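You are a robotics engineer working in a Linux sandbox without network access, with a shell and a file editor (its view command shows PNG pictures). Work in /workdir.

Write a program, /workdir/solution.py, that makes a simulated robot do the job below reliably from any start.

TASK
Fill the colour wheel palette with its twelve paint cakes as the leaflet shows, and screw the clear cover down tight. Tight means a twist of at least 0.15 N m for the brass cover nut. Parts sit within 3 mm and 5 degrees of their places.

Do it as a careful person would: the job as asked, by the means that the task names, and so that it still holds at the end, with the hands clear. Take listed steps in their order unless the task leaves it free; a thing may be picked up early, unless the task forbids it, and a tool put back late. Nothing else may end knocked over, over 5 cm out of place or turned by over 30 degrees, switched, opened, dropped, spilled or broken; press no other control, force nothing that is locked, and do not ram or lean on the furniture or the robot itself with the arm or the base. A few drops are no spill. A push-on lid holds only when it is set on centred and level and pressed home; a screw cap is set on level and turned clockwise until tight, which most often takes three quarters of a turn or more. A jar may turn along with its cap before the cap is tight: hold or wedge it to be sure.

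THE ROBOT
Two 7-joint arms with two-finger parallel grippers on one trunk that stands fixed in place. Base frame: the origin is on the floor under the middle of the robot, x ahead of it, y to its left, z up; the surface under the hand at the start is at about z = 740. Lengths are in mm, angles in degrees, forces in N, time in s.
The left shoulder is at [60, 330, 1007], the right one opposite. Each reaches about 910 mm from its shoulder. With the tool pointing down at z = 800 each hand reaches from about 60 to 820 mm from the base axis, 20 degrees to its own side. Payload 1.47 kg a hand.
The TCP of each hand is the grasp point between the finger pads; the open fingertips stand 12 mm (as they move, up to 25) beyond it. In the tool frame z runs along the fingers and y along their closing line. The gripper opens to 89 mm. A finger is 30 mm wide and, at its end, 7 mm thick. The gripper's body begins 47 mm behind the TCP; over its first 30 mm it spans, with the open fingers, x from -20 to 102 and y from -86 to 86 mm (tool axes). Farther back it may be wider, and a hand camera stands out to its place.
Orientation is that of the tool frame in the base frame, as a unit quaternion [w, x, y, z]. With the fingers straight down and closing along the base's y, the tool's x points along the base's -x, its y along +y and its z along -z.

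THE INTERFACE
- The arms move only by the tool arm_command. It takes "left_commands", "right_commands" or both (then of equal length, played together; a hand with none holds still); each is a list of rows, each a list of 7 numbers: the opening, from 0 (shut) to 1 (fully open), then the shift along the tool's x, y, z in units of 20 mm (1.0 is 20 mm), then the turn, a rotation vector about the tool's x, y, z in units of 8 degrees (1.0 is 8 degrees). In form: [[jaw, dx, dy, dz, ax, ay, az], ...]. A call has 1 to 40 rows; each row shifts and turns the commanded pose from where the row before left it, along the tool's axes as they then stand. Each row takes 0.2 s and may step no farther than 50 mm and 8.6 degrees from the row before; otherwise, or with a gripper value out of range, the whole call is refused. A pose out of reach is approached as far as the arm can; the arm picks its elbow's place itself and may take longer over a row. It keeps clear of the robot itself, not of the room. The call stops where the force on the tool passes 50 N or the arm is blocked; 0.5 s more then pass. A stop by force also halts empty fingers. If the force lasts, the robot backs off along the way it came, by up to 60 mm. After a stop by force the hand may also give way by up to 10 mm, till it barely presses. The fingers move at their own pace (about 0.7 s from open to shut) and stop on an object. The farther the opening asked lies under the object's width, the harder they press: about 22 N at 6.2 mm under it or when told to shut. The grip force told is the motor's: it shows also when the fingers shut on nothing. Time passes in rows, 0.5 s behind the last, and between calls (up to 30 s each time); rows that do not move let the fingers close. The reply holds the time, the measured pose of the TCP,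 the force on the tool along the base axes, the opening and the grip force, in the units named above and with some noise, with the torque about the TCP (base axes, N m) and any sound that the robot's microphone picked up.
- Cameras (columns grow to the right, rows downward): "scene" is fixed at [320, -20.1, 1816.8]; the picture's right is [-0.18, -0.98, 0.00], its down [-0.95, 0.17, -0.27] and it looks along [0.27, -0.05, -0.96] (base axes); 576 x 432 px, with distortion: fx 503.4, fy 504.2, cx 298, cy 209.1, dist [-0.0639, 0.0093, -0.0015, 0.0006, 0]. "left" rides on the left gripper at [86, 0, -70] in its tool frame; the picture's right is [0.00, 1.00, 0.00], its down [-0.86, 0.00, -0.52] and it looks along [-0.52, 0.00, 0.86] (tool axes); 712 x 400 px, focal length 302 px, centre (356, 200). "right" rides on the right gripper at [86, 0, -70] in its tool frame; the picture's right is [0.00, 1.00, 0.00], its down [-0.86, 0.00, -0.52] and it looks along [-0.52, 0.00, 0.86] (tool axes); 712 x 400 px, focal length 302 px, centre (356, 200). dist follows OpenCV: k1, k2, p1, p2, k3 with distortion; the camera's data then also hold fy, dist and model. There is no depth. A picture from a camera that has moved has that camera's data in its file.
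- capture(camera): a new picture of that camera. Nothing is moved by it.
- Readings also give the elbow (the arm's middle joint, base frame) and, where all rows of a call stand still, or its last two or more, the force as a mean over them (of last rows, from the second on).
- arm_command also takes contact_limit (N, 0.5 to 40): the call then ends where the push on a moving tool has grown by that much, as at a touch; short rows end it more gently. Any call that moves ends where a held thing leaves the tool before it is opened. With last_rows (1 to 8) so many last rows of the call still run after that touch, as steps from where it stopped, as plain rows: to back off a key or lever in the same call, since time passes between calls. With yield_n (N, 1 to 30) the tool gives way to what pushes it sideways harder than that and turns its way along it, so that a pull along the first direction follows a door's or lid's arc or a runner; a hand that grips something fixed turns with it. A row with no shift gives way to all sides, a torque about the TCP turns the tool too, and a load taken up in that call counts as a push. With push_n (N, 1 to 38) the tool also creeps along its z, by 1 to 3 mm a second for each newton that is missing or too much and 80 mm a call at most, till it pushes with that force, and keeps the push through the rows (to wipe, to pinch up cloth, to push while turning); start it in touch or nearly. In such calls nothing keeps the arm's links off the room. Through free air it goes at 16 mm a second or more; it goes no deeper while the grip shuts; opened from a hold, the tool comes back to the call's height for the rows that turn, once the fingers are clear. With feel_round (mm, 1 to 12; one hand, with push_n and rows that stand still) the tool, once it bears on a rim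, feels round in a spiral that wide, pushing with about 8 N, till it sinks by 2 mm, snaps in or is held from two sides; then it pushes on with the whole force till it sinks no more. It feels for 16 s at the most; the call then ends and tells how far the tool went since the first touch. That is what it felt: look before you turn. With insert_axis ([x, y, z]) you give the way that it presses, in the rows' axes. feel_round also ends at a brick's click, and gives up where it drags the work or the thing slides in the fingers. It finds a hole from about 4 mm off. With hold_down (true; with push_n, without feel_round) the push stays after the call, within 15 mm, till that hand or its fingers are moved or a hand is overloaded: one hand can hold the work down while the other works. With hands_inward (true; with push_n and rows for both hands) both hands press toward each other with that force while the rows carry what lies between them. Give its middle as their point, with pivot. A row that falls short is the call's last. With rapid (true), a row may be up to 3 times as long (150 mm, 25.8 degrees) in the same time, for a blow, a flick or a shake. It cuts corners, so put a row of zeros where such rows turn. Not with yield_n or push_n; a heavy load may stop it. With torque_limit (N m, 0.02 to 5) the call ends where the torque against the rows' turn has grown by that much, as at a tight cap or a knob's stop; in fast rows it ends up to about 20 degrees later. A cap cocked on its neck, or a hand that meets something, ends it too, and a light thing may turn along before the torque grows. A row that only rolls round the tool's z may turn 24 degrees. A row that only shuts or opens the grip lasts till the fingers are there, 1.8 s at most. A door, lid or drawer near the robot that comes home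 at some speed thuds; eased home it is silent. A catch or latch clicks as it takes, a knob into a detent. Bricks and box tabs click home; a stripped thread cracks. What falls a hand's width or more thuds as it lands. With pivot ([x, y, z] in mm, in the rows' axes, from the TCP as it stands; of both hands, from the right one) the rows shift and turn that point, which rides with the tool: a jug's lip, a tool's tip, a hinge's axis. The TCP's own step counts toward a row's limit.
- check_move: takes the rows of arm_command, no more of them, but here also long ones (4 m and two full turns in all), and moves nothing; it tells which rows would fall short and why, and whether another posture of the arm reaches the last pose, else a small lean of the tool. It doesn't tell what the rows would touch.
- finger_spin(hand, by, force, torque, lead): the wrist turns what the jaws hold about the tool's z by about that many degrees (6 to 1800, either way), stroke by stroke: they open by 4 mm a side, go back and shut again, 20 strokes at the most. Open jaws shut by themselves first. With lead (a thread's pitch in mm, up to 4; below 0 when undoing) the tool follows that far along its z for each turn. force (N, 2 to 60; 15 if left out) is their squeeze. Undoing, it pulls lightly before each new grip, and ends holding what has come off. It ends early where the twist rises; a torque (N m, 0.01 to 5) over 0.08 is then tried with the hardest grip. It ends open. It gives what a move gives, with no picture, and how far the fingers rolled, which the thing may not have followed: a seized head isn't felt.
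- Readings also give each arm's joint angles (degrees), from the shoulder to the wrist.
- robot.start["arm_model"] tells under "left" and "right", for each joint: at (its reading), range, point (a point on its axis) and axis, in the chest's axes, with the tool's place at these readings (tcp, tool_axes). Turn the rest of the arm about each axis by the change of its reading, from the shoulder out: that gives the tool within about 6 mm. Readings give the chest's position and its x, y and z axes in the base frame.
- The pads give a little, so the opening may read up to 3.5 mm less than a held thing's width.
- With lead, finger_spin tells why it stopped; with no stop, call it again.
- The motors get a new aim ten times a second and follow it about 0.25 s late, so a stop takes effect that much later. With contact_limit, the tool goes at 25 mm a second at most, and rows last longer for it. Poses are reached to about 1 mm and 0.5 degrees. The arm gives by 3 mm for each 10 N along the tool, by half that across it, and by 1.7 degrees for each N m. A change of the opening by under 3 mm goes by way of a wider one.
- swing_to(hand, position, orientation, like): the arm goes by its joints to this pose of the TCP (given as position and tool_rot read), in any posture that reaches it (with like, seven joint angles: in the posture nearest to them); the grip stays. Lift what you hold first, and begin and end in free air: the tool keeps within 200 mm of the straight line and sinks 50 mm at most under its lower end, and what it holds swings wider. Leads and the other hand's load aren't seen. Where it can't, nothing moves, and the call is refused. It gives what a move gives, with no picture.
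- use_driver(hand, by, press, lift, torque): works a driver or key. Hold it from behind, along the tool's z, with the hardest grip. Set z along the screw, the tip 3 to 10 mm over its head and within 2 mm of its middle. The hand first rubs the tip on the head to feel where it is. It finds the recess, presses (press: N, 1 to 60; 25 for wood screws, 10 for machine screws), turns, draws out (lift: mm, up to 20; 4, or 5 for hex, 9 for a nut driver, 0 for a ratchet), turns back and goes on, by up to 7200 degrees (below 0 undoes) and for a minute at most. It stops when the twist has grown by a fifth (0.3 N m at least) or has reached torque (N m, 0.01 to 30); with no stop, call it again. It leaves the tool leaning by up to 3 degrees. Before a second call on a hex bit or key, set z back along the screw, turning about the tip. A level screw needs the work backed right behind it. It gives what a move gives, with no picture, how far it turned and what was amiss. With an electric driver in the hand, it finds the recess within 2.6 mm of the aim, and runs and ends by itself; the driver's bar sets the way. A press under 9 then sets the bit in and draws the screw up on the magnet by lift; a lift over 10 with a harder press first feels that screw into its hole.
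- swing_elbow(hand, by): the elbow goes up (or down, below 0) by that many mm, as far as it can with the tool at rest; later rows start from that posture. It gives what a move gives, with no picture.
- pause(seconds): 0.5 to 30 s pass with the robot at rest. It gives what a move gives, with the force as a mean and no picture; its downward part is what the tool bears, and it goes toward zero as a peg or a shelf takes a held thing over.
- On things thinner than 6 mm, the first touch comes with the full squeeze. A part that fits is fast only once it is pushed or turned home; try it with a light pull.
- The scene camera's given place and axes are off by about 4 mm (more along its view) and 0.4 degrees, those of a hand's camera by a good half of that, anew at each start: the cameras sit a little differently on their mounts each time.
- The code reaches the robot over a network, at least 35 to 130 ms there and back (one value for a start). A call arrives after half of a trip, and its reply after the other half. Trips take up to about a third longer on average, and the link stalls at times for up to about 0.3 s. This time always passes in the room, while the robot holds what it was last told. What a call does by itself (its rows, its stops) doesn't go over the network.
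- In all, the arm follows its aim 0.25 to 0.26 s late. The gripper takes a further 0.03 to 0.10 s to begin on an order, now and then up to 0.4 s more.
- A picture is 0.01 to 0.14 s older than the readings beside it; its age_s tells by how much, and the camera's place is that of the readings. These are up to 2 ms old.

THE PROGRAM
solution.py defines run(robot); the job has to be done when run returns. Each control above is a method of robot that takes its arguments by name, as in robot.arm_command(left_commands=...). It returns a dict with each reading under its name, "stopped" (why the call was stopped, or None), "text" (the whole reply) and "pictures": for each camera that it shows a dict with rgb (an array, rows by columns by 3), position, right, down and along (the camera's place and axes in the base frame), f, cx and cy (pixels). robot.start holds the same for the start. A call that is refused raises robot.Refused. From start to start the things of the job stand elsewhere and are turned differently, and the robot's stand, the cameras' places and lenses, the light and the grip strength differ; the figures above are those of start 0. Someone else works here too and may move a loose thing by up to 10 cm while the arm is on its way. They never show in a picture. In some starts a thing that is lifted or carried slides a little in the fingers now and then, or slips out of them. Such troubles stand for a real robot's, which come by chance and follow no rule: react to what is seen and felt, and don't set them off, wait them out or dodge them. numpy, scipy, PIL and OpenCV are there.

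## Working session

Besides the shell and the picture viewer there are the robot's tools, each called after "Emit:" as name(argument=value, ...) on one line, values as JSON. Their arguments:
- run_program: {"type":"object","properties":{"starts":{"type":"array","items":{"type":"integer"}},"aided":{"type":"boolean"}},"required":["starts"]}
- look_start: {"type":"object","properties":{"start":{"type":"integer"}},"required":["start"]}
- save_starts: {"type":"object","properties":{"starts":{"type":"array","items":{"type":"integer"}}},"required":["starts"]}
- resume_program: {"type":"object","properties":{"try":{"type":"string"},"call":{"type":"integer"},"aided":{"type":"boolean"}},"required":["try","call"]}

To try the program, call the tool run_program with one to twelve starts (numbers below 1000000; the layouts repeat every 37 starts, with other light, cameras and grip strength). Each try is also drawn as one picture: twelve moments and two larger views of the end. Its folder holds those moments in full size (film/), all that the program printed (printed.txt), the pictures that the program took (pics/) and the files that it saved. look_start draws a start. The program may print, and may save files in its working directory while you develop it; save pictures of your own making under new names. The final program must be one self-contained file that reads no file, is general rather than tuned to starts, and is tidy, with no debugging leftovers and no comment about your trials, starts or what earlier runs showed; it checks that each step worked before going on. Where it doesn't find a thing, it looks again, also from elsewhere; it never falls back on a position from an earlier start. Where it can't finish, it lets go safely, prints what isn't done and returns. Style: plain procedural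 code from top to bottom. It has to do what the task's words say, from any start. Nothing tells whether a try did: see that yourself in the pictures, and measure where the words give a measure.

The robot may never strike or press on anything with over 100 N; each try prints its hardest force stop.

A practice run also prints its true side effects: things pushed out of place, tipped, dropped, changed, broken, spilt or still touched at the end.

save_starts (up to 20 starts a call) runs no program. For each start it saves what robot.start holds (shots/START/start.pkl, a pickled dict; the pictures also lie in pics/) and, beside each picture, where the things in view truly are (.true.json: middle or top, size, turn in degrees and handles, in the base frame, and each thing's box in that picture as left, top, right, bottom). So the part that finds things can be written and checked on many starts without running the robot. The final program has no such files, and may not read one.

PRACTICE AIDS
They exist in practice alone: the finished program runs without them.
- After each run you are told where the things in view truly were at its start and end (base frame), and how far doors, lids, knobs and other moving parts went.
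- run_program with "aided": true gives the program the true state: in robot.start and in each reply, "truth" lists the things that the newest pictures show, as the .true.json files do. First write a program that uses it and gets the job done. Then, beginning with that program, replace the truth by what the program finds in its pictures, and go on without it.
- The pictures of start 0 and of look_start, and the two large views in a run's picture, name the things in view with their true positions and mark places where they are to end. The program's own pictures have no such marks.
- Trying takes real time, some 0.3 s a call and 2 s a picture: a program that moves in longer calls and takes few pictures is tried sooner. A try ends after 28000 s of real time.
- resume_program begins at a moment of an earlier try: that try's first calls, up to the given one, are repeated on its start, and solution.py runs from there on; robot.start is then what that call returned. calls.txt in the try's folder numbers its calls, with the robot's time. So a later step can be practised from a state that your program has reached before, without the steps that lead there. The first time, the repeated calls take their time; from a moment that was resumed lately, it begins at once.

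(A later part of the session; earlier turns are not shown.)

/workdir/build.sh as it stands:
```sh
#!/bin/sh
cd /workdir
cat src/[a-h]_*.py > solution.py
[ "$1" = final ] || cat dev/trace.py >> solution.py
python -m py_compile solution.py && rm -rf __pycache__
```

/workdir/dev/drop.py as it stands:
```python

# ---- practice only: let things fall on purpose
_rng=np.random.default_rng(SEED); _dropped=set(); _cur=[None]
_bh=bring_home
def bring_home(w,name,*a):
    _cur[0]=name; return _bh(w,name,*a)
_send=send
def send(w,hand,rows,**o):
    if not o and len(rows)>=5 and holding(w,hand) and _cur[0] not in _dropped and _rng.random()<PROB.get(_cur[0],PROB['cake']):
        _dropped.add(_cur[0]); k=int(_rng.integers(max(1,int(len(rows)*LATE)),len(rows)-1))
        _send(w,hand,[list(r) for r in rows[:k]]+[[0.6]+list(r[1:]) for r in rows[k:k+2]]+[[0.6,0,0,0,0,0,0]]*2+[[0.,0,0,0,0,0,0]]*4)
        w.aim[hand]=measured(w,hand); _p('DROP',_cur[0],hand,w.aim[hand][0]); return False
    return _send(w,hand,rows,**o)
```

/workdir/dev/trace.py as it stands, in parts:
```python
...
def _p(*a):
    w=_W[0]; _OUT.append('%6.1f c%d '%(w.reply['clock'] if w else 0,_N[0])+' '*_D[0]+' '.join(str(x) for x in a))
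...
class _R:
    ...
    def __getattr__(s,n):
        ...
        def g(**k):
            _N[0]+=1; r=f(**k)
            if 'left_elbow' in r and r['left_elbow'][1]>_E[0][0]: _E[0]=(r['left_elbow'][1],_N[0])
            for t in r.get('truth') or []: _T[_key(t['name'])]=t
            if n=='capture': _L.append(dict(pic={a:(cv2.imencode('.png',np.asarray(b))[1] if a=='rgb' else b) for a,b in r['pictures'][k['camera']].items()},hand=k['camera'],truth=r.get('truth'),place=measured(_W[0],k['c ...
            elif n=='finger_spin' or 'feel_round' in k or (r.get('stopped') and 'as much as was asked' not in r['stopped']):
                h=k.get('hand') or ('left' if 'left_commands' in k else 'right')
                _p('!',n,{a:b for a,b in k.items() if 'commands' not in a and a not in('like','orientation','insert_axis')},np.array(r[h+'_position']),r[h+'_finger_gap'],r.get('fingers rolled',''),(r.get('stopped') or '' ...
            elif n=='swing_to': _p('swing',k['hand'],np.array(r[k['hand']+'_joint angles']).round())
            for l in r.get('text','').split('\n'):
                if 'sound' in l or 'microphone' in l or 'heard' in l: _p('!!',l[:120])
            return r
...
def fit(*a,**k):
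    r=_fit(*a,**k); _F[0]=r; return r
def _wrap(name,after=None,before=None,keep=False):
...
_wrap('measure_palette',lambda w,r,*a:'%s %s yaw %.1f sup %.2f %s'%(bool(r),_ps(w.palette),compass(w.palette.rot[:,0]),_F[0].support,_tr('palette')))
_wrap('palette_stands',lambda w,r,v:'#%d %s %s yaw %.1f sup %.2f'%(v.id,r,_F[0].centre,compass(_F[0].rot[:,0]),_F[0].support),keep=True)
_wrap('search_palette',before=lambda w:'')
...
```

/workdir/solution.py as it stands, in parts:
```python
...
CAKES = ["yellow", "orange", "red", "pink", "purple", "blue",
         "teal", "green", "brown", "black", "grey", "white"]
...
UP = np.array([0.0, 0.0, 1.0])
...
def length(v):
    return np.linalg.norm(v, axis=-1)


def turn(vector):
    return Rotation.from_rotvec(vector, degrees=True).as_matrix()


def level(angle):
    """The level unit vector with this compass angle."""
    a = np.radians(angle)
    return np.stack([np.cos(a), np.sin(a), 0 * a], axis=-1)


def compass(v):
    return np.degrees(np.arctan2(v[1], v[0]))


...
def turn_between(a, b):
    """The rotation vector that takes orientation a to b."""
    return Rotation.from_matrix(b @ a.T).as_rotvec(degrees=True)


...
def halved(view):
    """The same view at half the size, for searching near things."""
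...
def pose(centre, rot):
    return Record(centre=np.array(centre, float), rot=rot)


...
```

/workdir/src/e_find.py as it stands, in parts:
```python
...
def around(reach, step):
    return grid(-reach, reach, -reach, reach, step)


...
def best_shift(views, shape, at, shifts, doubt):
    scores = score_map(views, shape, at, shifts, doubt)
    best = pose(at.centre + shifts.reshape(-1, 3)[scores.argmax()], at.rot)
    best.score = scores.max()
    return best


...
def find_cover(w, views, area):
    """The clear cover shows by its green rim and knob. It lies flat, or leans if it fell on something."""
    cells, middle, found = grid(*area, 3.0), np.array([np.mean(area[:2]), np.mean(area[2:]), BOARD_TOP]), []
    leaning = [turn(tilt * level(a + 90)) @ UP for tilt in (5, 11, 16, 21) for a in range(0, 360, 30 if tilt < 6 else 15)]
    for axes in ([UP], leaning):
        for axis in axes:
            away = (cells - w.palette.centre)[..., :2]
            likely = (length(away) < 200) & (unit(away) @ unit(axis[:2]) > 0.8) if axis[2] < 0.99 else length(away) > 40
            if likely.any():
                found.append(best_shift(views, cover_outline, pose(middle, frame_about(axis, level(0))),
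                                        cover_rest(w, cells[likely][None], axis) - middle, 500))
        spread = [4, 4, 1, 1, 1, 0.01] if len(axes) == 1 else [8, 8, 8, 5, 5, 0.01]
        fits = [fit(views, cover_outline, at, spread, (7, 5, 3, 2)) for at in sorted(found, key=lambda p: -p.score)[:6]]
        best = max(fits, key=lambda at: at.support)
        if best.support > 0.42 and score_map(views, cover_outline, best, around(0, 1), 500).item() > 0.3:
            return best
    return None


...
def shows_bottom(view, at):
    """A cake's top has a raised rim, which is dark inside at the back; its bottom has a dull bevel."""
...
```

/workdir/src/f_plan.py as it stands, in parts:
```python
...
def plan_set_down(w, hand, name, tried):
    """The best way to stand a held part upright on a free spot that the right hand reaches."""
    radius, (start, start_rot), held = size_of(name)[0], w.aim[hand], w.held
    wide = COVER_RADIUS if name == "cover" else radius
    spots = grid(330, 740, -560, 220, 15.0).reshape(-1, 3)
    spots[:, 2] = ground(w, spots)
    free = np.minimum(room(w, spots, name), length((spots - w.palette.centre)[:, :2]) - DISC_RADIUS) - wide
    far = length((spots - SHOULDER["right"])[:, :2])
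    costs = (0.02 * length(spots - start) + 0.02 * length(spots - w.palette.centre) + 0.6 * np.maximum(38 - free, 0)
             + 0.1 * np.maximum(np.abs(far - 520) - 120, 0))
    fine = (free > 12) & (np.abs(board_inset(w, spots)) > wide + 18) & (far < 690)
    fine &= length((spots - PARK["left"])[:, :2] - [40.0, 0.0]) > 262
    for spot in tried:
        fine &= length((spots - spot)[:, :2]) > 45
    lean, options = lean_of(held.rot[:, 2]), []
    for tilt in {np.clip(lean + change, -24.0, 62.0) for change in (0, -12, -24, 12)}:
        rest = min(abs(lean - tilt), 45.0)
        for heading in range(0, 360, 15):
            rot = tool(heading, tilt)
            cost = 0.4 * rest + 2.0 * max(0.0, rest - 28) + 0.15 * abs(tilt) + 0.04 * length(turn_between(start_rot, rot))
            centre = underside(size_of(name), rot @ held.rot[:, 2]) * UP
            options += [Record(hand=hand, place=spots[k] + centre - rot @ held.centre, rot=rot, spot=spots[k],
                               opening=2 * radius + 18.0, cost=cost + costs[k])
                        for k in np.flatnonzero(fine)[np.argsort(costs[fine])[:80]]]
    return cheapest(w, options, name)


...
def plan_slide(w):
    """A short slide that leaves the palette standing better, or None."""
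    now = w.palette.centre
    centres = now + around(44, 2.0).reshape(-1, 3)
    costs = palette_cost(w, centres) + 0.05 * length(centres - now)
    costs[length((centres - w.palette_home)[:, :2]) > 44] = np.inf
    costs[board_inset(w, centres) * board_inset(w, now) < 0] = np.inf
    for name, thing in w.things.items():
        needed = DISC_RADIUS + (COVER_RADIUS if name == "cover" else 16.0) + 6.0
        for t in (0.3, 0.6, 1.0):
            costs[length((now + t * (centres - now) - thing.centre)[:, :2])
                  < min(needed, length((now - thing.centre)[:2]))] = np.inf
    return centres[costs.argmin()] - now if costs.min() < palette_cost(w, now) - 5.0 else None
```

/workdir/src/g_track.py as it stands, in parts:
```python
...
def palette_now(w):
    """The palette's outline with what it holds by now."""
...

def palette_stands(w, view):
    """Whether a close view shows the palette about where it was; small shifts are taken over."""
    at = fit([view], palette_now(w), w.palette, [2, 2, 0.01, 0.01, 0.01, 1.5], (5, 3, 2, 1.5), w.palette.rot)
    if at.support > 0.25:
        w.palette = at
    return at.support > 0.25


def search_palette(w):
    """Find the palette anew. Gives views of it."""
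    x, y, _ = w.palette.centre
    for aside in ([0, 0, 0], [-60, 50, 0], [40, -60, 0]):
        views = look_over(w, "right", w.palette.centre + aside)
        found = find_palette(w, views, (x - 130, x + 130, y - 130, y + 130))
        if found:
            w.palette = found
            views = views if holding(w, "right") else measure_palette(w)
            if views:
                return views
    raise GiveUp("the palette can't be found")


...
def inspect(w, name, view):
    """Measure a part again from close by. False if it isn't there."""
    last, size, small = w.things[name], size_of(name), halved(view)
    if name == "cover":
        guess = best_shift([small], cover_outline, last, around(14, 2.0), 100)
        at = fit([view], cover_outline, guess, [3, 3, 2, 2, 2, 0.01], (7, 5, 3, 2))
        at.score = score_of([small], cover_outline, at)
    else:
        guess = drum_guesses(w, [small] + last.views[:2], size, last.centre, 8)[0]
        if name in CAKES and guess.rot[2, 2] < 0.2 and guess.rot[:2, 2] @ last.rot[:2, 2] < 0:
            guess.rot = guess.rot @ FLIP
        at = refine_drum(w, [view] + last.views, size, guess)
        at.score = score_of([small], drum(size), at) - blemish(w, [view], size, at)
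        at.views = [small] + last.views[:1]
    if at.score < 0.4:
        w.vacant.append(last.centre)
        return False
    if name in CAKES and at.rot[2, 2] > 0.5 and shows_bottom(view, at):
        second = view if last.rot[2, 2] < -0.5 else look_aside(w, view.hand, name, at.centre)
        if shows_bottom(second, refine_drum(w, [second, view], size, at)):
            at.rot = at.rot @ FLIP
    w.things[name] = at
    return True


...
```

```bash
cd /workdir; python - <<'E'
p='src/g_track.py'; s=open(p).read()
old=s[s.index("def palette_stands"):s.index("def search_palette")]
new='''def palette_stands(w, view):
    """Whether a close view shows the palette about where it was; small shifts are taken over."""
    shape, small, (centre, rot) = palette_now(w), [halved(view)], (w.palette.centre, w.palette.rot)
    shifted = max((best_shift(small, shape, pose(centre, rot @ turn(a * UP)), around(10, 1.0), 100)
                   for a in (-4, -2, 0, 2, 4)), key=lambda at: at.score)
    at = max((fit([view], shape, start, [2, 2, 0.01, 0.01, 0.01, 1.5], (5, 3, 2, 1.5), rot)
              for start in (w.palette, shifted)), key=lambda at: at.support)
    if at.support > 0.32:
        w.palette = at
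    return at.support > 0.32


'''
s=s.replace(old,new)
s=s.replace("if name in CAKES and at.rot[2, 2] > 0.5 and shows_bottom(view, at):","if name in CAKES and at.rot[2, 2] > 0.97 and shows_bottom(view, at):")
open(p,'w').write(s)
p='src/f_plan.py'; s=open(p).read()
s=s.replace("around(44, 2.0)","around(40, 2.0)").replace("[:, :2]) > 44]","[:, :2]) > 40]")
s=s.replace("""            cost = 0.4 * rest + 2.0 * max(0.0, rest - 28) + 0.15 * abs(tilt) + 0.04 * length(turn_between(start_rot, rot))
""","""            cost = 0.4 * rest + 2.0 * max(0.0, rest - 28) + 0.15 * abs(tilt)
            cost += 0.04 * length(turn_between(start_rot, rot))
""")
open(p,'w').write(s)
p='src/e_find.py'; s=open(p).read()
s=s.replace("""    leaning = [turn(tilt * level(a + 90)) @ UP for tilt in (5, 11, 16, 21) for a in range(0, 360, 30 if tilt < 6 else 15)]
""","""    leaning = [turn(tilt * level(a + 90)) @ UP for tilt, step in ((5, 30), (11, 15), (16, 15), (21, 15))
               for a in range(0, 360, step)]
""")
open(p,'w').write(s)
p='dev/trace.py'; s=open(p).read()
s=s.replace("""            elif n=='swing_to'""","""            elif k.get('contact_limit') in (5,7) and r.get('stopped'): _p('touch',np.array(r['right_position']),np.array(r['right_ft_force']))
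            elif n=='swing_to'""")
s=s.replace("""_wrap('palette_stands',lambda w,r,v:'#%d %s %s yaw %.1f sup %.2f'%(v.id,r,_F[0].centre,compass(_F[0].rot[:,0]),_F[0].support),keep=True)""","""_wrap('palette_stands',lambda w,r,v:'#%d %s %s yaw %.1f sup %.2f'%(v.id,r,w.palette.centre,compass(w.palette.rot[:,0]),w.palette.support if r else _F[0].support),keep=True)""")
open(p,'w').write(s)
E
./build.sh; (echo "SEED,LATE,PROB=1,0.0,{'cake':0.3,'cover':1,'nut':1}"; cat dev/drop.py) >> solution.py; awk 'length>120{print FILENAME": "FNR": "length}' src/*.py
```

```text
(no output)
```

Emit:
run_program(starts=[15,16,17,28], aided=true)

```text
start 15: the program ran to its end; ended at 1247 s after 699 calls; force stops 0; side effects: none; picture: runs/020_start15/film.png
truly, at the start (base frame, mm): colour wheel palette middle [541.0, -141.0, 780.0], turned 2.0 degrees; yellow paint cake middle [533.0, 99.0, 759.0], turned 162.0 degrees; orange paint cake middle [669.0, 118.0, 759.0], turned 171.0 degrees; red paint cake middle [304.0, -97.0, 750.0], turned -135.0 degrees; pink paint cake middle [685.0, 226.0, 750.0], turned 175.0 degrees; purple paint cake middle [406.0, 28.0, 750.0], turned -73.0 degrees; blue paint cake middle [488.0, 187.0, 754.0], turned 141.0 degrees; teal paint cake middle [476.0, -297.0, 759.0], turned -82.0 degrees; green paint cake middle [565.0, 229.0, 750.0], turned 96.0 degrees; brown paint cake middle [755.0, -26.0, 759.0], turned 125.0 degrees; black paint cake middle [399.0, -38.0, 750.0], turned 178.0 degrees; grey paint cake middle [689.0, -144.0, 759.0], turned 9.0 degrees; white paint cake middle [645.0, 39.0, 759.0], turned -84.0 degrees; clear palette cover middle [600.0, -470.0, 758.0], turned -31.0 degrees; brass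 cover nut middle [391.0, -84.0, 747.0], turned 93.0 degrees; paint project board middle [610.0, -165.0, 744.0], turned -90.0 degrees
truly, at the end (base frame, mm): colour wheel palette middle [537.0, -142.0, 780.0], turned 2.0 degrees; yellow paint cake middle [534.0, -67.0, 768.0], turned 142.0 degrees; orange paint cake middle [572.0, -76.0, 768.0], turned 115.0 degrees; red paint cake middle [600.0, -102.0, 768.0], turned 154.0 degrees; pink paint cake middle [613.0, -139.0, 768.0], turned 71.0 degrees; purple paint cake middle [604.0, -177.0, 768.0], turned -53.0 degrees; blue paint cake middle [578.0, -206.0, 768.0], turned 121.0 degrees; teal paint cake middle [541.0, -217.0, 768.0], turned -72.0 degrees; green paint cake middle [502.0, -209.0, 768.0], turned 62.0 degrees; brown paint cake middle [474.0, -183.0, 768.0], turned 39.0 degrees; black paint cake middle [462.0, -146.0, 768.0], turned -119.0 degrees; grey paint cake middle [564.0, -161.0, 771.0], turned -52.0 degrees; white paint cake middle [645.0, 40.0, 759.0], turned -84.0 degrees; clear palette cover middle [600.0, -469.0, 758.0], turned -31.0 degrees; brass cover nut middle [390.0, -84.0, 747.0], turned 93.0 degrees; paint project board middle [610.0, -164.0, 744.0], turned -90.0 degrees
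Stopped: the grey part won't go to its place
Not in place: grey, white, cover, nut
calls 699 pics 109 cpu 301 elbow (362.0, 4) wall 493

start 16: the program ran to its end; ended at 1182 s after 699 calls; force stops 0; side effects: none; picture: runs/020_start16/film.png
truly, at the start (base frame, mm): colour wheel palette middle [570.0, -165.0, 780.0], turned -90.0 degrees; yellow paint cake middle [568.0, 167.0, 759.0], turned -12.0 degrees; orange paint cake middle [617.0, -4.0, 759.0], turned -149.0 degrees; red paint cake middle [471.0, 211.0, 750.0], turned -151.0 degrees; pink paint cake middle [676.0, 15.0, 759.0], turned -175.0 degrees; purple paint cake middle [614.0, 121.0, 759.0], turned 146.0 degrees; blue paint cake middle [516.0, 66.0, 759.0], turned -147.0 degrees; teal paint cake middle [816.0, 91.0, 750.0], turned 145.0 degrees; green paint cake middle [715.0, 160.0, 759.0], turned 93.0 degrees; brown paint cake middle [299.0, 8.0, 750.0], turned -27.0 degrees; black paint cake middle [386.0, -25.0, 750.0], turned -64.0 degrees; grey paint cake middle [370.0, 52.0, 750.0], turned 99.0 degrees; white paint cake middle [758.0, 91.0, 759.0], turned -90.0 degrees; clear palette cover middle [582.0, -467.0, 758.0], turned -12.0 degrees; brass cover nut middle [409.0, -273.0, 747.0], turned -74.0 degrees; paint project board middle [610.0, -165.0, 744.0], turned -90.0 degrees
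truly, at the end (base frame, mm): colour wheel palette middle [570.0, -167.0, 780.0], turned -89.0 degrees; yellow paint cake middle [645.0, -167.0, 768.0], turned -37.0 degrees; orange paint cake middle [635.0, -204.0, 768.0], turned 151.0 degrees; red paint cake middle [607.0, -232.0, 768.0], turned -131.0 degrees; pink paint cake middle [570.0, -242.0, 768.0], turned 172.0 degrees; purple paint cake middle [532.0, -233.0, 768.0], turned 98.0 degrees; blue paint cake middle [505.0, -206.0, 768.0], turned 137.0 degrees; teal paint cake middle [495.0, -168.0, 768.0], turned 68.0 degrees; green paint cake middle [504.0, -131.0, 768.0], turned 128.0 degrees; brown paint cake middle [532.0, -103.0, 768.0], turned -60.0 degrees; black paint cake middle [568.0, -93.0, 768.0], turned -78.0 degrees; grey paint cake middle [606.0, -102.0, 768.0], turned 36.0 degrees; white paint cake middle [634.0, -130.0, 768.0], turned 180.0 degrees; clear palette cover middle [570.0, -167.0, 789.0], turned 17.0 degrees; brass cover nut middle [570.0, -167.0, 806.0], turned -83.0 degrees; paint project board middle [610.0, -165.0, 744.0], turned -90.0 degrees
Done.
calls 699 pics 111 cpu 105 elbow (364.6, 4) wall 492

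start 17: the program ran to its end; ended at 1080 s after 631 calls; force stops 0; side effects: none; picture: runs/020_start17/film.png
truly, at the start (base frame, mm): colour wheel palette middle [570.0, -165.0, 780.0], turned -90.0 degrees; yellow paint cake middle [475.0, -5.0, 759.0], turned -75.0 degrees; orange paint cake middle [548.0, 223.0, 750.0], turned -92.0 degrees; red paint cake middle [674.0, 167.0, 759.0], turned 52.0 degrees; pink paint cake middle [362.0, -30.0, 750.0], turned 113.0 degrees; purple paint cake middle [598.0, -3.0, 759.0], turned 140.0 degrees; blue paint cake middle [698.0, -14.0, 759.0], turned -118.0 degrees; teal paint cake middle [700.0, -122.0, 759.0], turned -23.0 degrees; green paint cake middle [597.0, 149.0, 759.0], turned -8.0 degrees; brown paint cake middle [359.0, -145.0, 750.0], turned -9.0 degrees; black paint cake middle [507.0, 148.0, 759.0], turned 109.0 degrees; grey paint cake middle [399.0, 48.0, 750.0], turned -12.0 degrees; white paint cake middle [747.0, 106.0, 759.0], turned -122.0 degrees; clear palette cover middle [517.0, -443.0, 758.0], turned -130.0 degrees; brass cover nut middle [394.0, -239.0, 747.0], turned -59.0 degrees; paint project board middle [610.0, -165.0, 744.0], turned -90.0 degrees
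truly, at the end (base frame, mm): colour wheel palette middle [569.0, -167.0, 780.0], turned -89.0 degrees; yellow paint cake middle [644.0, -166.0, 768.0], turned -104.0 degrees; orange paint cake middle [634.0, -203.0, 768.0], turned -63.0 degrees; red paint cake middle [607.0, -231.0, 768.0], turned 48.0 degrees; pink paint cake middle [570.0, -242.0, 768.0], turned 84.0 degrees; purple paint cake middle [533.0, -232.0, 768.0], turned 100.0 degrees; blue paint cake middle [504.0, -205.0, 768.0], turned 113.0 degrees; teal paint cake middle [494.0, -168.0, 768.0], turned 57.0 degrees; green paint cake middle [504.0, -131.0, 768.0], turned 26.0 degrees; brown paint cake middle [531.0, -103.0, 768.0], turned 0.0 degrees; black paint cake middle [568.0, -92.0, 768.0], turned 104.0 degrees; grey paint cake middle [605.0, -102.0, 768.0], turned 48.0 degrees; white paint cake middle [633.0, -129.0, 768.0], turned -44.0 degrees; clear palette cover middle [569.0, -166.0, 789.0], turned -100.0 degrees; brass cover nut middle [569.0, -167.0, 806.0], turned -80.0 degrees; paint project board middle [610.0, -165.0, 744.0], turned -90.0 degrees
Done.
calls 631 pics 97 cpu 100 elbow (361.7, 4) wall 493

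start 28: the program ran to its end; ended at 1145 s after 647 calls; force stops 0; side effects: none; picture: runs/020_start28/film.png
truly, at the start (base frame, mm): colour wheel palette middle [570.0, -165.0, 780.0], turned -90.0 degrees; yellow paint cake middle [497.0, 147.0, 759.0], turned -50.0 degrees; orange paint cake middle [543.0, 150.0, 759.0], turned -100.0 degrees; red paint cake middle [391.0, -94.0, 750.0], turned 113.0 degrees; pink paint cake middle [561.0, 85.0, 759.0], turned 134.0 degrees; purple paint cake middle [500.0, 225.0, 750.0], turned 110.0 degrees; blue paint cake middle [674.0, 188.0, 754.0], turned -59.0 degrees; teal paint cake middle [716.0, -164.0, 759.0], turned -97.0 degrees; green paint cake middle [740.0, 76.0, 759.0], turned -96.0 degrees; brown paint cake middle [648.0, 56.0, 759.0], turned -161.0 degrees; black paint cake middle [380.0, 162.0, 750.0], turned -81.0 degrees; grey paint cake middle [451.0, 34.0, 759.0], turned 0.0 degrees; white paint cake middle [546.0, 220.0, 750.0], turned 92.0 degrees; clear palette cover middle [635.0, -441.0, 758.0], turned -72.0 degrees; brass cover nut middle [396.0, -238.0, 747.0], turned -1.0 degrees; paint project board middle [610.0, -165.0, 744.0], turned -90.0 degrees
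truly, at the end (base frame, mm): colour wheel palette middle [568.0, -170.0, 780.0], turned -91.0 degrees; yellow paint cake middle [643.0, -170.0, 768.0], turned -76.0 degrees; orange paint cake middle [633.0, -208.0, 768.0], turned -65.0 degrees; red paint cake middle [605.0, -235.0, 768.0], turned 122.0 degrees; pink paint cake middle [568.0, -245.0, 768.0], turned 104.0 degrees; purple paint cake middle [530.0, -235.0, 768.0], turned 64.0 degrees; blue paint cake middle [503.0, -206.0, 768.0], turned -178.0 degrees; teal paint cake middle [494.0, -169.0, 768.0], turned -167.0 degrees; green paint cake middle [504.0, -132.0, 768.0], turned -17.0 degrees; brown paint cake middle [532.0, -105.0, 768.0], turned -142.0 degrees; black paint cake middle [569.0, -95.0, 768.0], turned -90.0 degrees; grey paint cake middle [607.0, -105.0, 768.0], turned -25.0 degrees; white paint cake middle [634.0, -133.0, 768.0], turned 57.0 degrees; clear palette cover middle [568.0, -169.0, 789.0], turned -43.0 degrees; brass cover nut middle [568.0, -170.0, 806.0], turned -28.0 degrees; paint project board middle [610.0, -165.0, 744.0], turned -90.0 degrees
Done.
calls 647 pics 104 cpu 113 elbow (394.6, 401) wall 493
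```

```bash
cd /workdir; W=170 python dev/sum.py '020_start1[67]' '020_start28' | grep -v "take None\|set_down None"; grep -h DROP runs/020_*/trace.txt | cut -c1-100; sed -n '/===== grey/,$p' runs/020_start15/trace.txt | cut -c1-190 | head -60
```

```text
## 020_start16 Done. | calls 699 pics 111 cpu 105 elbow (364.6, 4) wall 492 |  feel 3 setdown 7
  orange c113 travel FAILED right [ 634. -203. 824.] at [ 636. -203. 826.] J[ 8. 32. 6. 97. -4. 51. -55.]
  orange c113 put_in False [ 1.5 0. 33.2]
  orange c133 sits orange n4 0.18 off [-0.8 0.6 -0.3] tilt 4.4 sup 0.36 true [ 637. -215. 776.] t180
  orange c133 search orange (array([ 636. , -203.2, 826. ]), True) from #25
  orange c141 search -> [ 637.2 -215.4 775.4] t0>0 s0.65 true [ 637. -215. 776.] t180 [11s]
  orange c149 inspect #27 True [ 637.3 -215.2 775.1] t0>107 s0.69 true [ 637. -215. 776.] t180
  orange c171 sits orange n1 0.71 off [ 0.9 0.3 -0.6] tilt 0.6 sup 0.71 true [ 635. -202. 768.] t180
  blue c267 travel FAILED right [ 505. -203. 824.] at [ 505. -203. 824.] J[ 17. 11. -1. 129. 0. 40. 56.]
  blue c267 put_in False [-0.4 -0.6 31.4]
  brown c397 travel FAILED right [ 531. -102. 825.] at [416. -49. 825.] J[ 42. 10. -3. 131. 1. 39. -8.]
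  brown c397 search brown (array([416.2, -49.1, 825.2]), True) from #63
  brown c405 search -> [397.4 -60.8 753. ] t90>-75 s0.57 true [396. -61. 753.] t90 [4s]
  black c454 search black (array([386.5, -22.8, 816.8]), True) from #72
  black c462 search -> [384.4 -16.8 750. ] t0>0 s0.61 true [386. -16. 750.] t0
  grey c493 search grey (array([369.1, 52.1, 805.6]), True) from #78
  grey c501 search -> [371.7 53.3 750. ] t0>0 s0.55 true [371. 53. 750.] t0
  white c543 travel FAILED left [612. -20. 816.] at [628. -9. 829.] J[ 27. 41. 6. 83. -11. 50. 38.]
  white c543 search white (array([628.1, -9.3, 828.6]), True) from #86
  white c554 search -> [646.5 37.7 762. ] t90>105 s0.66 true [646. 37. 762.] t90 [7s]
  white c616 sits orange n4 0.68 off [ 0.6 0.2 -1.4] tilt 1.5 sup 0.68 true [ 635. -203. 768.] t180
  cover c627 travel FAILED right [ 569. -167. 867.] at [ 582. -446. 860.] J[-12. 19. 0. 110. -0. 50. -5.]
  cover c627 search cover (array([ 582.4, -445.7, 860.3]), True) from #100
  cover c633 search -> [ 584.6 -467.9 759.3] t0>120 true [ 585. -468. 758.] t0
  nut c661 search nut (array([ 409.7, -272.6, 825.3]), True) from #106
  nut c667 search -> [ 408.3 -273.5 747. ] t0>0 s0.66 true [ 409. -273. 747.] t0
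## 020_start17 Done. | calls 631 pics 97 cpu 100 elbow (361.7, 4) wall 493 |  feel 1 setdown 6
  orange c91 travel FAILED left [555. 55. 815.] at [555. 56. 827.] J[ 21. 28. 9. 103. -6. 50. 18.]
  orange c91 search orange (array([555.1, 55.8, 827.2]), True) from #19
  orange c102 search -> [554.5 92.7 759. ] t0>0 s0.68 true [554. 92. 759.] t0 [5s]
  blue c225 travel FAILED right [ 502. -200. 823.] at [ 500. -196. 822.] J[ 25. 9. -6. 134. -10. 33. 68.]
  blue c225 put_in False [-2.5 4.1 29.7]
  blue c245 sits blue n4 0.23 off [-0.2 -0.2 -1.5] tilt 3.6 sup 0.56 true [ 551. -339. 762.] t90
  blue c245 search blue (array([ 499.6, -195.8, 821.8]), True) from #42
  blue c253 search -> [ 551.3 -340.5 762. ] t90>-135 s0.58 true [ 551. -339. 762.] t90 [12s]
  grey c425 search grey (array([399.9, 47.6, 816.9]), True) from #66
  grey c433 search -> [387. 69.9 753. ] t90>120 s0.60 true [387. 71. 753.] t90
  white c493 travel FAILED left [613. -19. 816.] at [656. 22. 828.] J[21. 42. 8. 82. -7. 48. 4.]
  white c493 search white (array([655.5, 22.1, 828. ]), True) from #76
  white c504 search -> [683. 43. 759.] t0>0 s0.76 true [683. 43. 759.] t0 [4s]
  cover c557 travel FAILED right [ 569. -166. 867.] at [ 517. -443. 860.] J[ -6. 8. -8. 126. 2. 46. -6.]
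  cover c557 search cover (array([ 516.8, -443.1, 859.9]), True) from #86
  cover c565 search -> [ 518. -443.3 759.5] t0>-146 true [ 518. -443. 758.] t0
  nut c597 search nut (array([ 393.8, -240.4, 826.8]), True) from #92
  nut c603 search -> [ 393. -238.1 747. ] t0>0 s0.71 true [ 394. -239. 747.] t0
## 020_start28 Done. | calls 647 pics 104 cpu 113 elbow (394.6, 401) wall 493 |  feel 2 setdown 7
  orange c113 travel FAILED left [555. -5. 816.] at [556. -6. 824.] J[26. 34. 10. 94. -7. 53. 23.]
  orange c113 search orange (array([555.9, -5.5, 823.5]), True) from #22
  orange c124 search -> [552.2 25.8 759. ] t0>0 s0.71 true [552. 27. 759.] t0 [8s]
  orange c136 in_hand #25 -> [-0.7 -0. 27.9] lean 0.1 sup 0.32 true [-0. -0.5 27.1] t0 was [-0.6, 0.0, 24.7, 0.0]
  purple c217 travel FAILED right [ 532. -230. 824.] at [ 531. -229. 823.] J[ 25. 15. -13. 125. 6. 41. 18.]
  purple c217 put_in False [-1.3 0.9 30.3]
  purple c237 sits purple n4 0.49 off [ 0. -1.2 -0.5] tilt 3.6 sup 0.51 true [ 531. -231. 771.] t16
  blue c252 in_hand #42 -> [-2.7 -0.1 23.8] lean 37.4 sup 0.21 true [ 0.8 -0.2 21.8] t27 was [0.8, 0.0, 22.2, 23.0]
  brown c356 travel FAILED right [ 532. -100. 823.] at [570. -48. 826.] J[22. 31. 8. 99. -5. 50. -4.]
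  brown c356 search brown (array([570. , -47.6, 825.7]), True) from #58
  brown c364 search -> [592.8 -22.1 759. ] t0>0 s0.72 true [593. -23. 759.] t0 [14s]
  black c395 search black (array([379.8, 162.4, 817. ]), True) from #64
  black c398 ! arm_command {} [293.1 74. 927.5] 88.6 row 7 (left hand): the arm was blocked (forearm on something outside); the commanded pose is now th
  black c401 ! arm_command {} [293.3 74.5 927. ] 88.6 row 7 (left hand): the arm was blocked (forearm on something outside); the commanded pose is now th
  black c401 travel FAILED left [295. 87. 930.] at [293. 74. 927.] J[ 44. -31. 14. 156. -20. 44. 78.]
  black c401 travel FAILED left [295. 87. 930.] at [293. 74. 927.] J[ 44. -31. 14. 156. -20. 44. 78.]
  black c408 search -> [379.8 162.3 750. ] t0>0 s0.69 true [380. 162. 750.] t0
  grey c456 travel FAILED right [ 607. -100. 824.] at [466. 20. 826.] J[ 28. 23. 13. 112. -7. 46. 10.]
  grey c456 search grey (array([466.5, 20.4, 826.3]), True) from #73
  grey c464 search -> [434.8 34.5 750. ] t0>0 s0.62 true [433. 34. 750.] t0 [3s]
  white c498 search white (array([545.5, 220.1, 825.9]), True) from #79
  white c506 search -> [574.7 217.7 753. ] t90>-0 s0.57 true [574. 217. 753.] t90
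  cover c576 travel FAILED right [ 567. -169. 866.] at [ 630. -420. 861.] J[-9. 27. -0. 99. -0. 54. -2.]
  cover c576 search cover (array([ 629.5, -419.7, 860.7]), True) from #93
  cover c582 search -> [ 635.6 -438.4 759.8] t0>164 true [ 635. -439. 758.] t0
  nut c612 search nut (array([ 396.1, -236.8, 825.5]), True) from #99
  nut c618 search -> [ 398.7 -241. 747. ] t0>0 s0.69 true [ 398. -241. 747.] t0 [3s]
 183.7 c116   DROP red right [303.2 -97.3 826.1]
 348.7 c238   DROP blue left [485.8 188.3 826.1]
 561.2 c396    DROP black right [ 443.3 -108.5  827.9]
 758.1 c501    DROP grey right [ 582.  -126.4  859.2]
 179.7 c113    DROP orange right [ 636.  -203.2  826. ]
 398.0 c267    DROP blue right [ 505.1 -203.3  824.4]
 584.0 c397    DROP brown right [416.2 -49.1 825.2]
 670.1 c454   DROP black right [386.5 -22.8 816.8]
 721.8 c493   DROP grey right [369.1  52.1 805.6]
 796.5 c543    DROP white left [628.1  -9.3 828.6]
 927.6 c627    DROP cover right [ 582.4 -445.7  860.3]
 976.0 c661   DROP nut right [ 409.7 -272.6  825.3]
 149.7 c91    DROP orange left [555.1  55.8 827.2]
 337.9 c225    DROP blue right [ 499.6 -195.8  821.8]
 615.2 c425   DROP grey right [399.9  47.6 816.9]
 726.1 c493    DROP white left [655.5  22.1 828. ]
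 822.5 c557    DROP cover right [ 516.8 -443.1  859.9]
 876.4 c597   DROP nut right [ 393.8 -240.4  826.8]
 179.9 c113    DROP orange left [555.9  -5.5 823.5]
 335.6 c217    DROP purple right [ 530.6 -229.4  822.7]
 541.5 c356    DROP brown right [570.  -47.6 825.7]
 606.7 c395   DROP black left [379.8 162.4 817. ]
 691.2 c456    DROP grey right [466.5  20.4 826.3]
 753.6 c498   DROP white left [545.5 220.1 825.9]
 888.2 c576    DROP cover right [ 629.5 -419.7  860.7]
 937.7 c612   DROP nut right [ 396.1 -236.8  825.5]
 741.5 c490 bring_home ===== grey
 741.5 c490   plan_grasp right [ 689. -144.  784.] h20 t0 cost0 True 
 743.1 c492    swing right [16. 41.  1. 68. -1. 71. -3.]
 747.7 c495   inspect #72 True [ 688.5 -144.2  759. ] t0>-104 s0.66 true [ 689. -144.  759.] t0 
 754.1 c500  take right gap 25.6 held [-0.1  0.  25.4] lean 0 
 758.1 c501    DROP grey right [ 582.  -126.4  859.2]
 758.1 c501   travel FAILED right [ 472. -109.  825.] at [ 582. -126.  859.] J[ 15.  24.   7. 104.  -4.  52. -21.] 
 758.1 c501  put_in False [110.1 -17.7  65.7] 
 758.1 c501  set_down None 
 758.1 c501  search grey (array([ 582. , -126.4,  859.2]), True) from #73
 759.9 c503    swing right [ 15.  -1.   2. 124.   0.  56.  27.]
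 766.6 c509  search -> [ 564.1 -162.1  770.4] t90>-135 s0.66 true [ 565. -162.  771.] t90 [15s]
 766.6 c509   plan_grasp right [ 565. -169.  800.] h-135 t16 cost154 False [4s]
 786.8 c511    swing right [ 19.  15.  -3. 107.   1.  58. 137.]
 791.8 c514   inspect #75 True [ 564.7 -162.1  771. ] t91>-141 s0.65 true [ 565. -162.  771.] t90 
 791.8 c514  take None [5s]
 791.8 c514   plan_grasp right [ 559. -171.  802.] h-146 t24 cost187 False 
 799.9 c517   inspect #76 True [ 564.7 -162.2  771.2] t90>-141 s0.70 true [ 565. -162.  771.] t90 
 803.9 c520   search grey (array([ 564.7, -162.2,  771.2]),) from #77
 806.1 c522     swing right [ 10.  -5.   2. 129.   0.  56.  21.]
 814.5 c528   search -> [ 564.2 -162.9  770.4] t90>-135 s0.53 true [ 565. -162.  771.] t90 [13s]
 814.5 c528  take None [16s]
 814.5 c528   plan_grasp right [ 568. -173.  804.] h-136 t32 cost148 False 
 831.7 c530    swing right [ 16.  16.  -1. 106.   0.  58. 129.]
 837.2 c533   inspect #79 True [ 564.8 -161.9  771.2] t90>-141 s0.57 true [ 565. -162.  771.] t90 
 837.2 c533  take None [3s]
 837.2 c533   plan_grasp right [ 568. -172.  804.] h-140 t32 cost202 False [4s]
 844.3 c536   inspect #80 True [ 564.8 -162.   771.1] t91>-141 s0.61 true [ 565. -162.  771.] t90 
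 854.1 c544   search grey (array([ 564.8, -162. ,  771.1]),) from #81
 856.1 c546     swing right [ 12.  -5.   1. 129.  -0.  56.  21.]
 864.9 c552   search -> [ 568.3 -168.4  770.4] t90>-135 s0.51 true [ 569. -167.  771.] t90 [14s]
 864.9 c552  take None [18s]
 864.9 c552   plan_grasp right [ 562. -180.  802.] h30 t47 cost215 False [3s]
 883.9 c554    swing right [  13.   10.    2.  115.   -0.   55. -111.]
 892.9 c557   inspect #83 True [ 568.5 -167.6  771.3] t91>-139 s0.45 true [ 569. -167.  771.] t90 
 897.7 c560   search grey (array([ 568.5, -167.6,  771.3]),) from #84
 901.3 c562     swing right [ 13.  -5.  -1. 129.  -0.  56.  20.]
 909.4 c568   search -> [ 568.4 -168.2  770.4] t90>-135 s0.51 true [ 569. -167.  771.] t90 [13s]
 909.4 c568  take None [17s]
 909.4 c568   plan_grasp right [ 564. -181.  806.] h-156 t47 cost216 False [4s]
 927.6 c570    swing right [ 13.  11.   1. 113.  -0.  56.  86.]
 933.5 c573   inspect #86 True [ 568.7 -167.2  771.2] t91>-139 s0.67 true [ 569. -167.  771.] t90 
 939.4 c578   search grey (array([ 568.7, -167.2,  771.2]),) from #87
 943.0 c580     swing right [  8.  -5.   3. 128.   0.  56.  20.]
 951.1 c586   search -> [ 568.3 -167.8  770.4] t90>-135 s0.53 true [ 569. -167.  771.] t90 [16s]
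 951.1 c586  take None [20s]
 951.1 c586   plan_grasp right [ 562. -179.  802.] h30 t47 cost214 False [4s]
 972.6 c588    swing right [  14.   10.    0.  114.   -0.   55. -111.]
 980.9 c591   inspect #89 True [ 568.5 -167.5  771.3] t90>-140 s0.46 true [ 569. -167.  771.] t90 
 991.4 c600   search grey (array([ 568.5, -167.5,  771.3]),) from #90
 995.1 c602     swing right [ 14.  -5.  -2. 128.   0.  56.  20.]
1004.3 c608   search -> [ 563.7 -160.4  770.4] t90>-150 s0.53 true [ 564. -161.  771.] t90 [14s]
1004.3 c608  take None [19s]
1004.3 c608   plan_grasp right [ 563. -167.  799.] h-150 t16 cost143 False 
1022.7 c610    swing right [ 20.  15.  -3. 108.   1.  57. 149.]
1028.2 c613   inspect #92 True [ 564.1 -161.   771.2] t90>-143 s0.62 true [ 564. -161.  771.] t90 
1028.2 c613  take None [3s]
1028.2 c613   plan_grasp right [ 562. -176.  800.] h-158 t47 cost196 False [3s]
1038.2 c616   inspect #93 True [ 564.3 -161.   771. ] t92>-143 s0.60 true [ 564. -161.  771.] t90 
1043.1 c620   search grey (array([ 564.3, -161. ,  771. ]),) from #94
```

View /workdir/runs/020_start15/film.png

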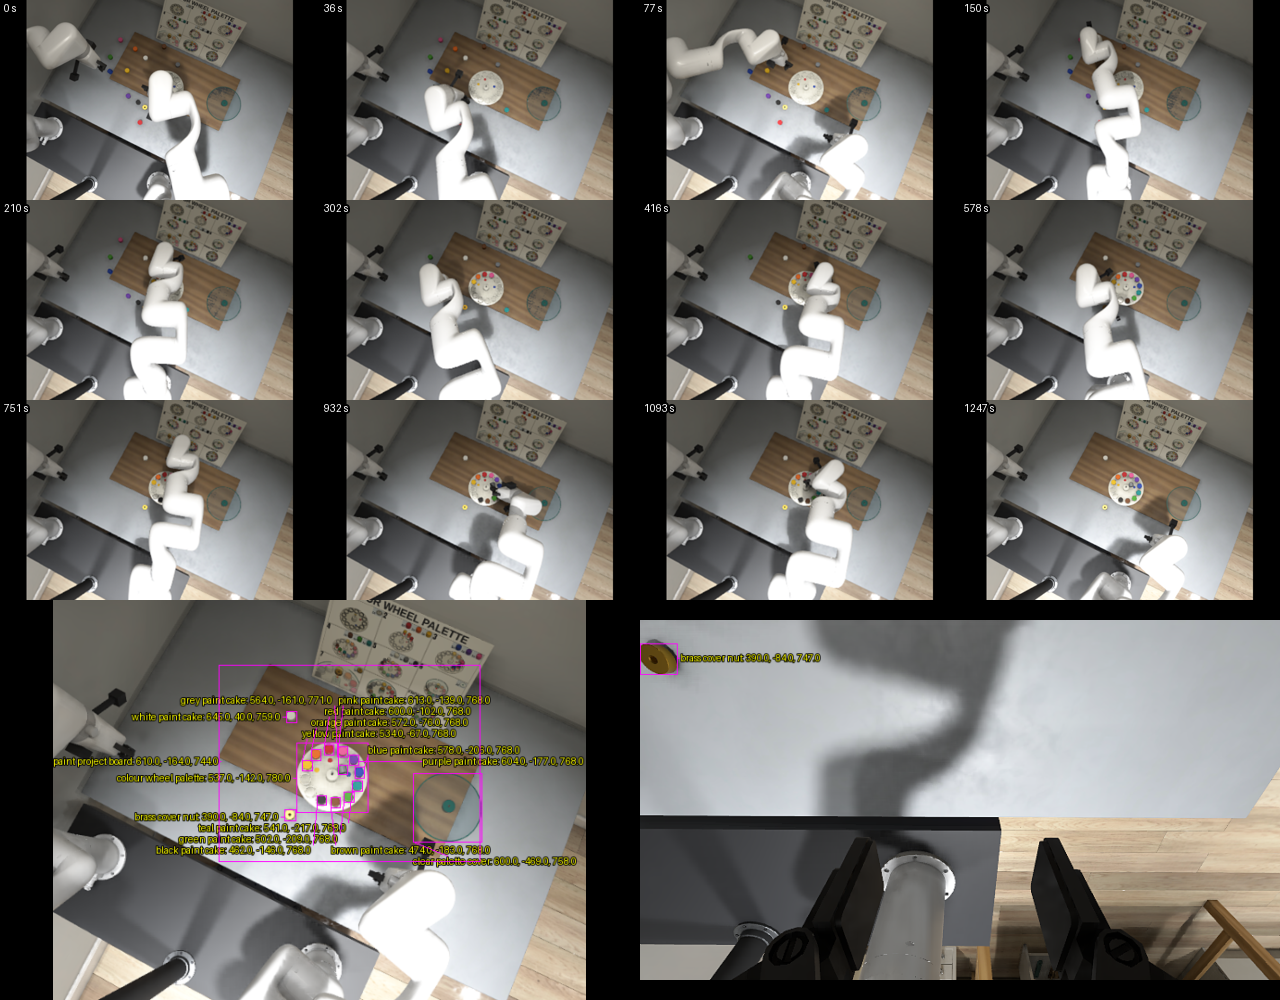

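```bash
cd /workdir; grep -B6 -A8 "c398 " runs/020_start28/trace.txt | cut -c1-230; grep -l "blocked" runs/01[3-9]*/trace.txt runs/020*/trace.txt; sed -n '/c113 /,/c171 /p' runs/020_start16/trace.txt | cut -c1-170; ls runs/020_start28/film; cat runs/020_start28/pics/000_scene.json 2>/dev/null | head -30
```

```text
 599.3 c391   inspect #63 True [380.1 162.3 750. ] t0>-51 s0.68 true [380. 162. 750.] t0 
 606.7 c395   DROP black left [379.8 162.4 817. ]
 606.7 c395  take left gap 0.0 held [ 0.5  0.  24.8] lean 0 
 606.7 c395  set_down None 
 606.7 c395  search black (array([379.8, 162.4, 817. ]), True) from #64
 607.9 c397    swing left [ 44. -24.   2. 146.   1.  57.  83.]
 610.5 c398    ! arm_command {} [293.1  74.  927.5] 88.6  stopped in row 7 (left hand): the arm was blocked (forearm on something outside); the commanded pose is now th
 615.1 c400     swing left [ 44. -23.   2. 146.   1.  57.  82.]
 615.9 c401     ! arm_command {} [293.3  74.5 927. ] 88.6  stopped in row 7 (left hand): the arm was blocked (forearm on something outside); the commanded pose is now th
 618.7 c401    travel FAILED left [295.  87. 930.] at [293.  74. 927.] J[ 44. -31.  14. 156. -20.  44.  78.] 
 618.7 c401   travel FAILED left [295.  87. 930.] at [293.  74. 927.] J[ 44. -31.  14. 156. -20.  44.  78.] 
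 621.8 c405    swing left [ 16. -25.   1. 147.   0.  58.  19.]
 625.7 c408  search -> [379.8 162.3 750. ] t0>0 s0.69 true [380. 162. 750.] t0 
 625.7 c408   plan_grasp left [380. 162. 775.] h-30 t0 cost28 False 
 630.0 c411   inspect #66 True [380.1 162.6 749.9] t0>-29 s0.68 true [380. 162. 750.] t0 
runs/013_start0/trace.txt
runs/014_start1/trace.txt
runs/014_start14/trace.txt
runs/014_start9/trace.txt
runs/020_start28/trace.txt
 179.7 c113    DROP orange right [ 636.  -203.2  826. ]
 179.7 c113   travel FAILED right [ 634. -203.  824.] at [ 636. -203.  826.] J[  8.  32.   6.  97.  -4.  51. -55.] 
 179.7 c113  put_in False [ 1.5  0.  33.2] 
 179.7 c113  set_down None 
 180.9 c115    swing right [ 18.  11.  -2. 113.   0.  56. 127.]
 188.0 c120    swing right [ 16.  12.   4. 111.  -1.  56.  83.]
 194.4 c125    swing right [ 13.  12.   3. 111.  -1.  57. -82.]
 203.1 c130    swing right [  20.   11.    1.  113.   -0.   56. -127.]
 206.6 c133  measure_palette True [ 570.  -165.   757.3] t0>113 yaw 0.2 sup 0.67 true [ 570. -165.  780.] t0 
 206.6 c133  sits orange n4 0.18 off [-0.8  0.6 -0.3] tilt 4.4 sup 0.36 true [ 637. -215.  776.] t180 
 206.6 c133  search orange (array([ 636. , -203.2,  826. ]), True) from #25
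 207.8 c135    swing right [ 13.   7.  -7. 115.   1.  58.  10.]
 216.8 c141  search -> [ 637.2 -215.4  775.4] t0>0 s0.65 true [ 637. -215.  776.] t180 [11s]
 216.8 c141   plan_grasp right [ 637. -215.  800.] h50 t0 cost1 True 
 229.4 c143    swing right [  9.  26.   2.  92.  -1.  62. -38.]
 237.6 c149   inspect #27 True [ 637.3 -215.2  775.1] t0>107 s0.69 true [ 637. -215.  776.] t180 
 245.4 c154  take right gap 25.8 held [-0.9  0.  24. ] lean 0 
 247.9 c157   in_hand #29 -> [-0.8  0.  24. ] lean 0.3 sup 0.40 true [-0.4  0.3 23.4] t180 
 247.9 c157   palette_stands #29 True [ 569.7 -165.1  757.3] yaw 0.1 sup 0.51 
 257.7 c166  put_in True [ 0.5  0.  -0.9] 
 262.6 c171   palette_stands #30 True [ 569.7 -165.2  757.3] yaw 0.2 sup 0.57 
00_0s.png
01_32s.png
02_72s.png
03_129s.png
04_190s.png
05_276s.png
06_343s.png
07_473s.png
08_663s.png
09_818s.png
10_961s.png
11_1145s.png
{"position": [106.2, -133.7, 1829.2], "right": [0.0088, -1.0, 0.0], "down": [-0.938, -0.0083, -0.3466], "along": [0.3466, 0.0031, -0.938], "f": 508.2, "cx": 298.0, "cy": 209.1, "fy": 509.0, "dist": [-0.0639, 0.0093, -0.0015, 0.0006, 0], "model": "radial", "age_s": 0.046}
```

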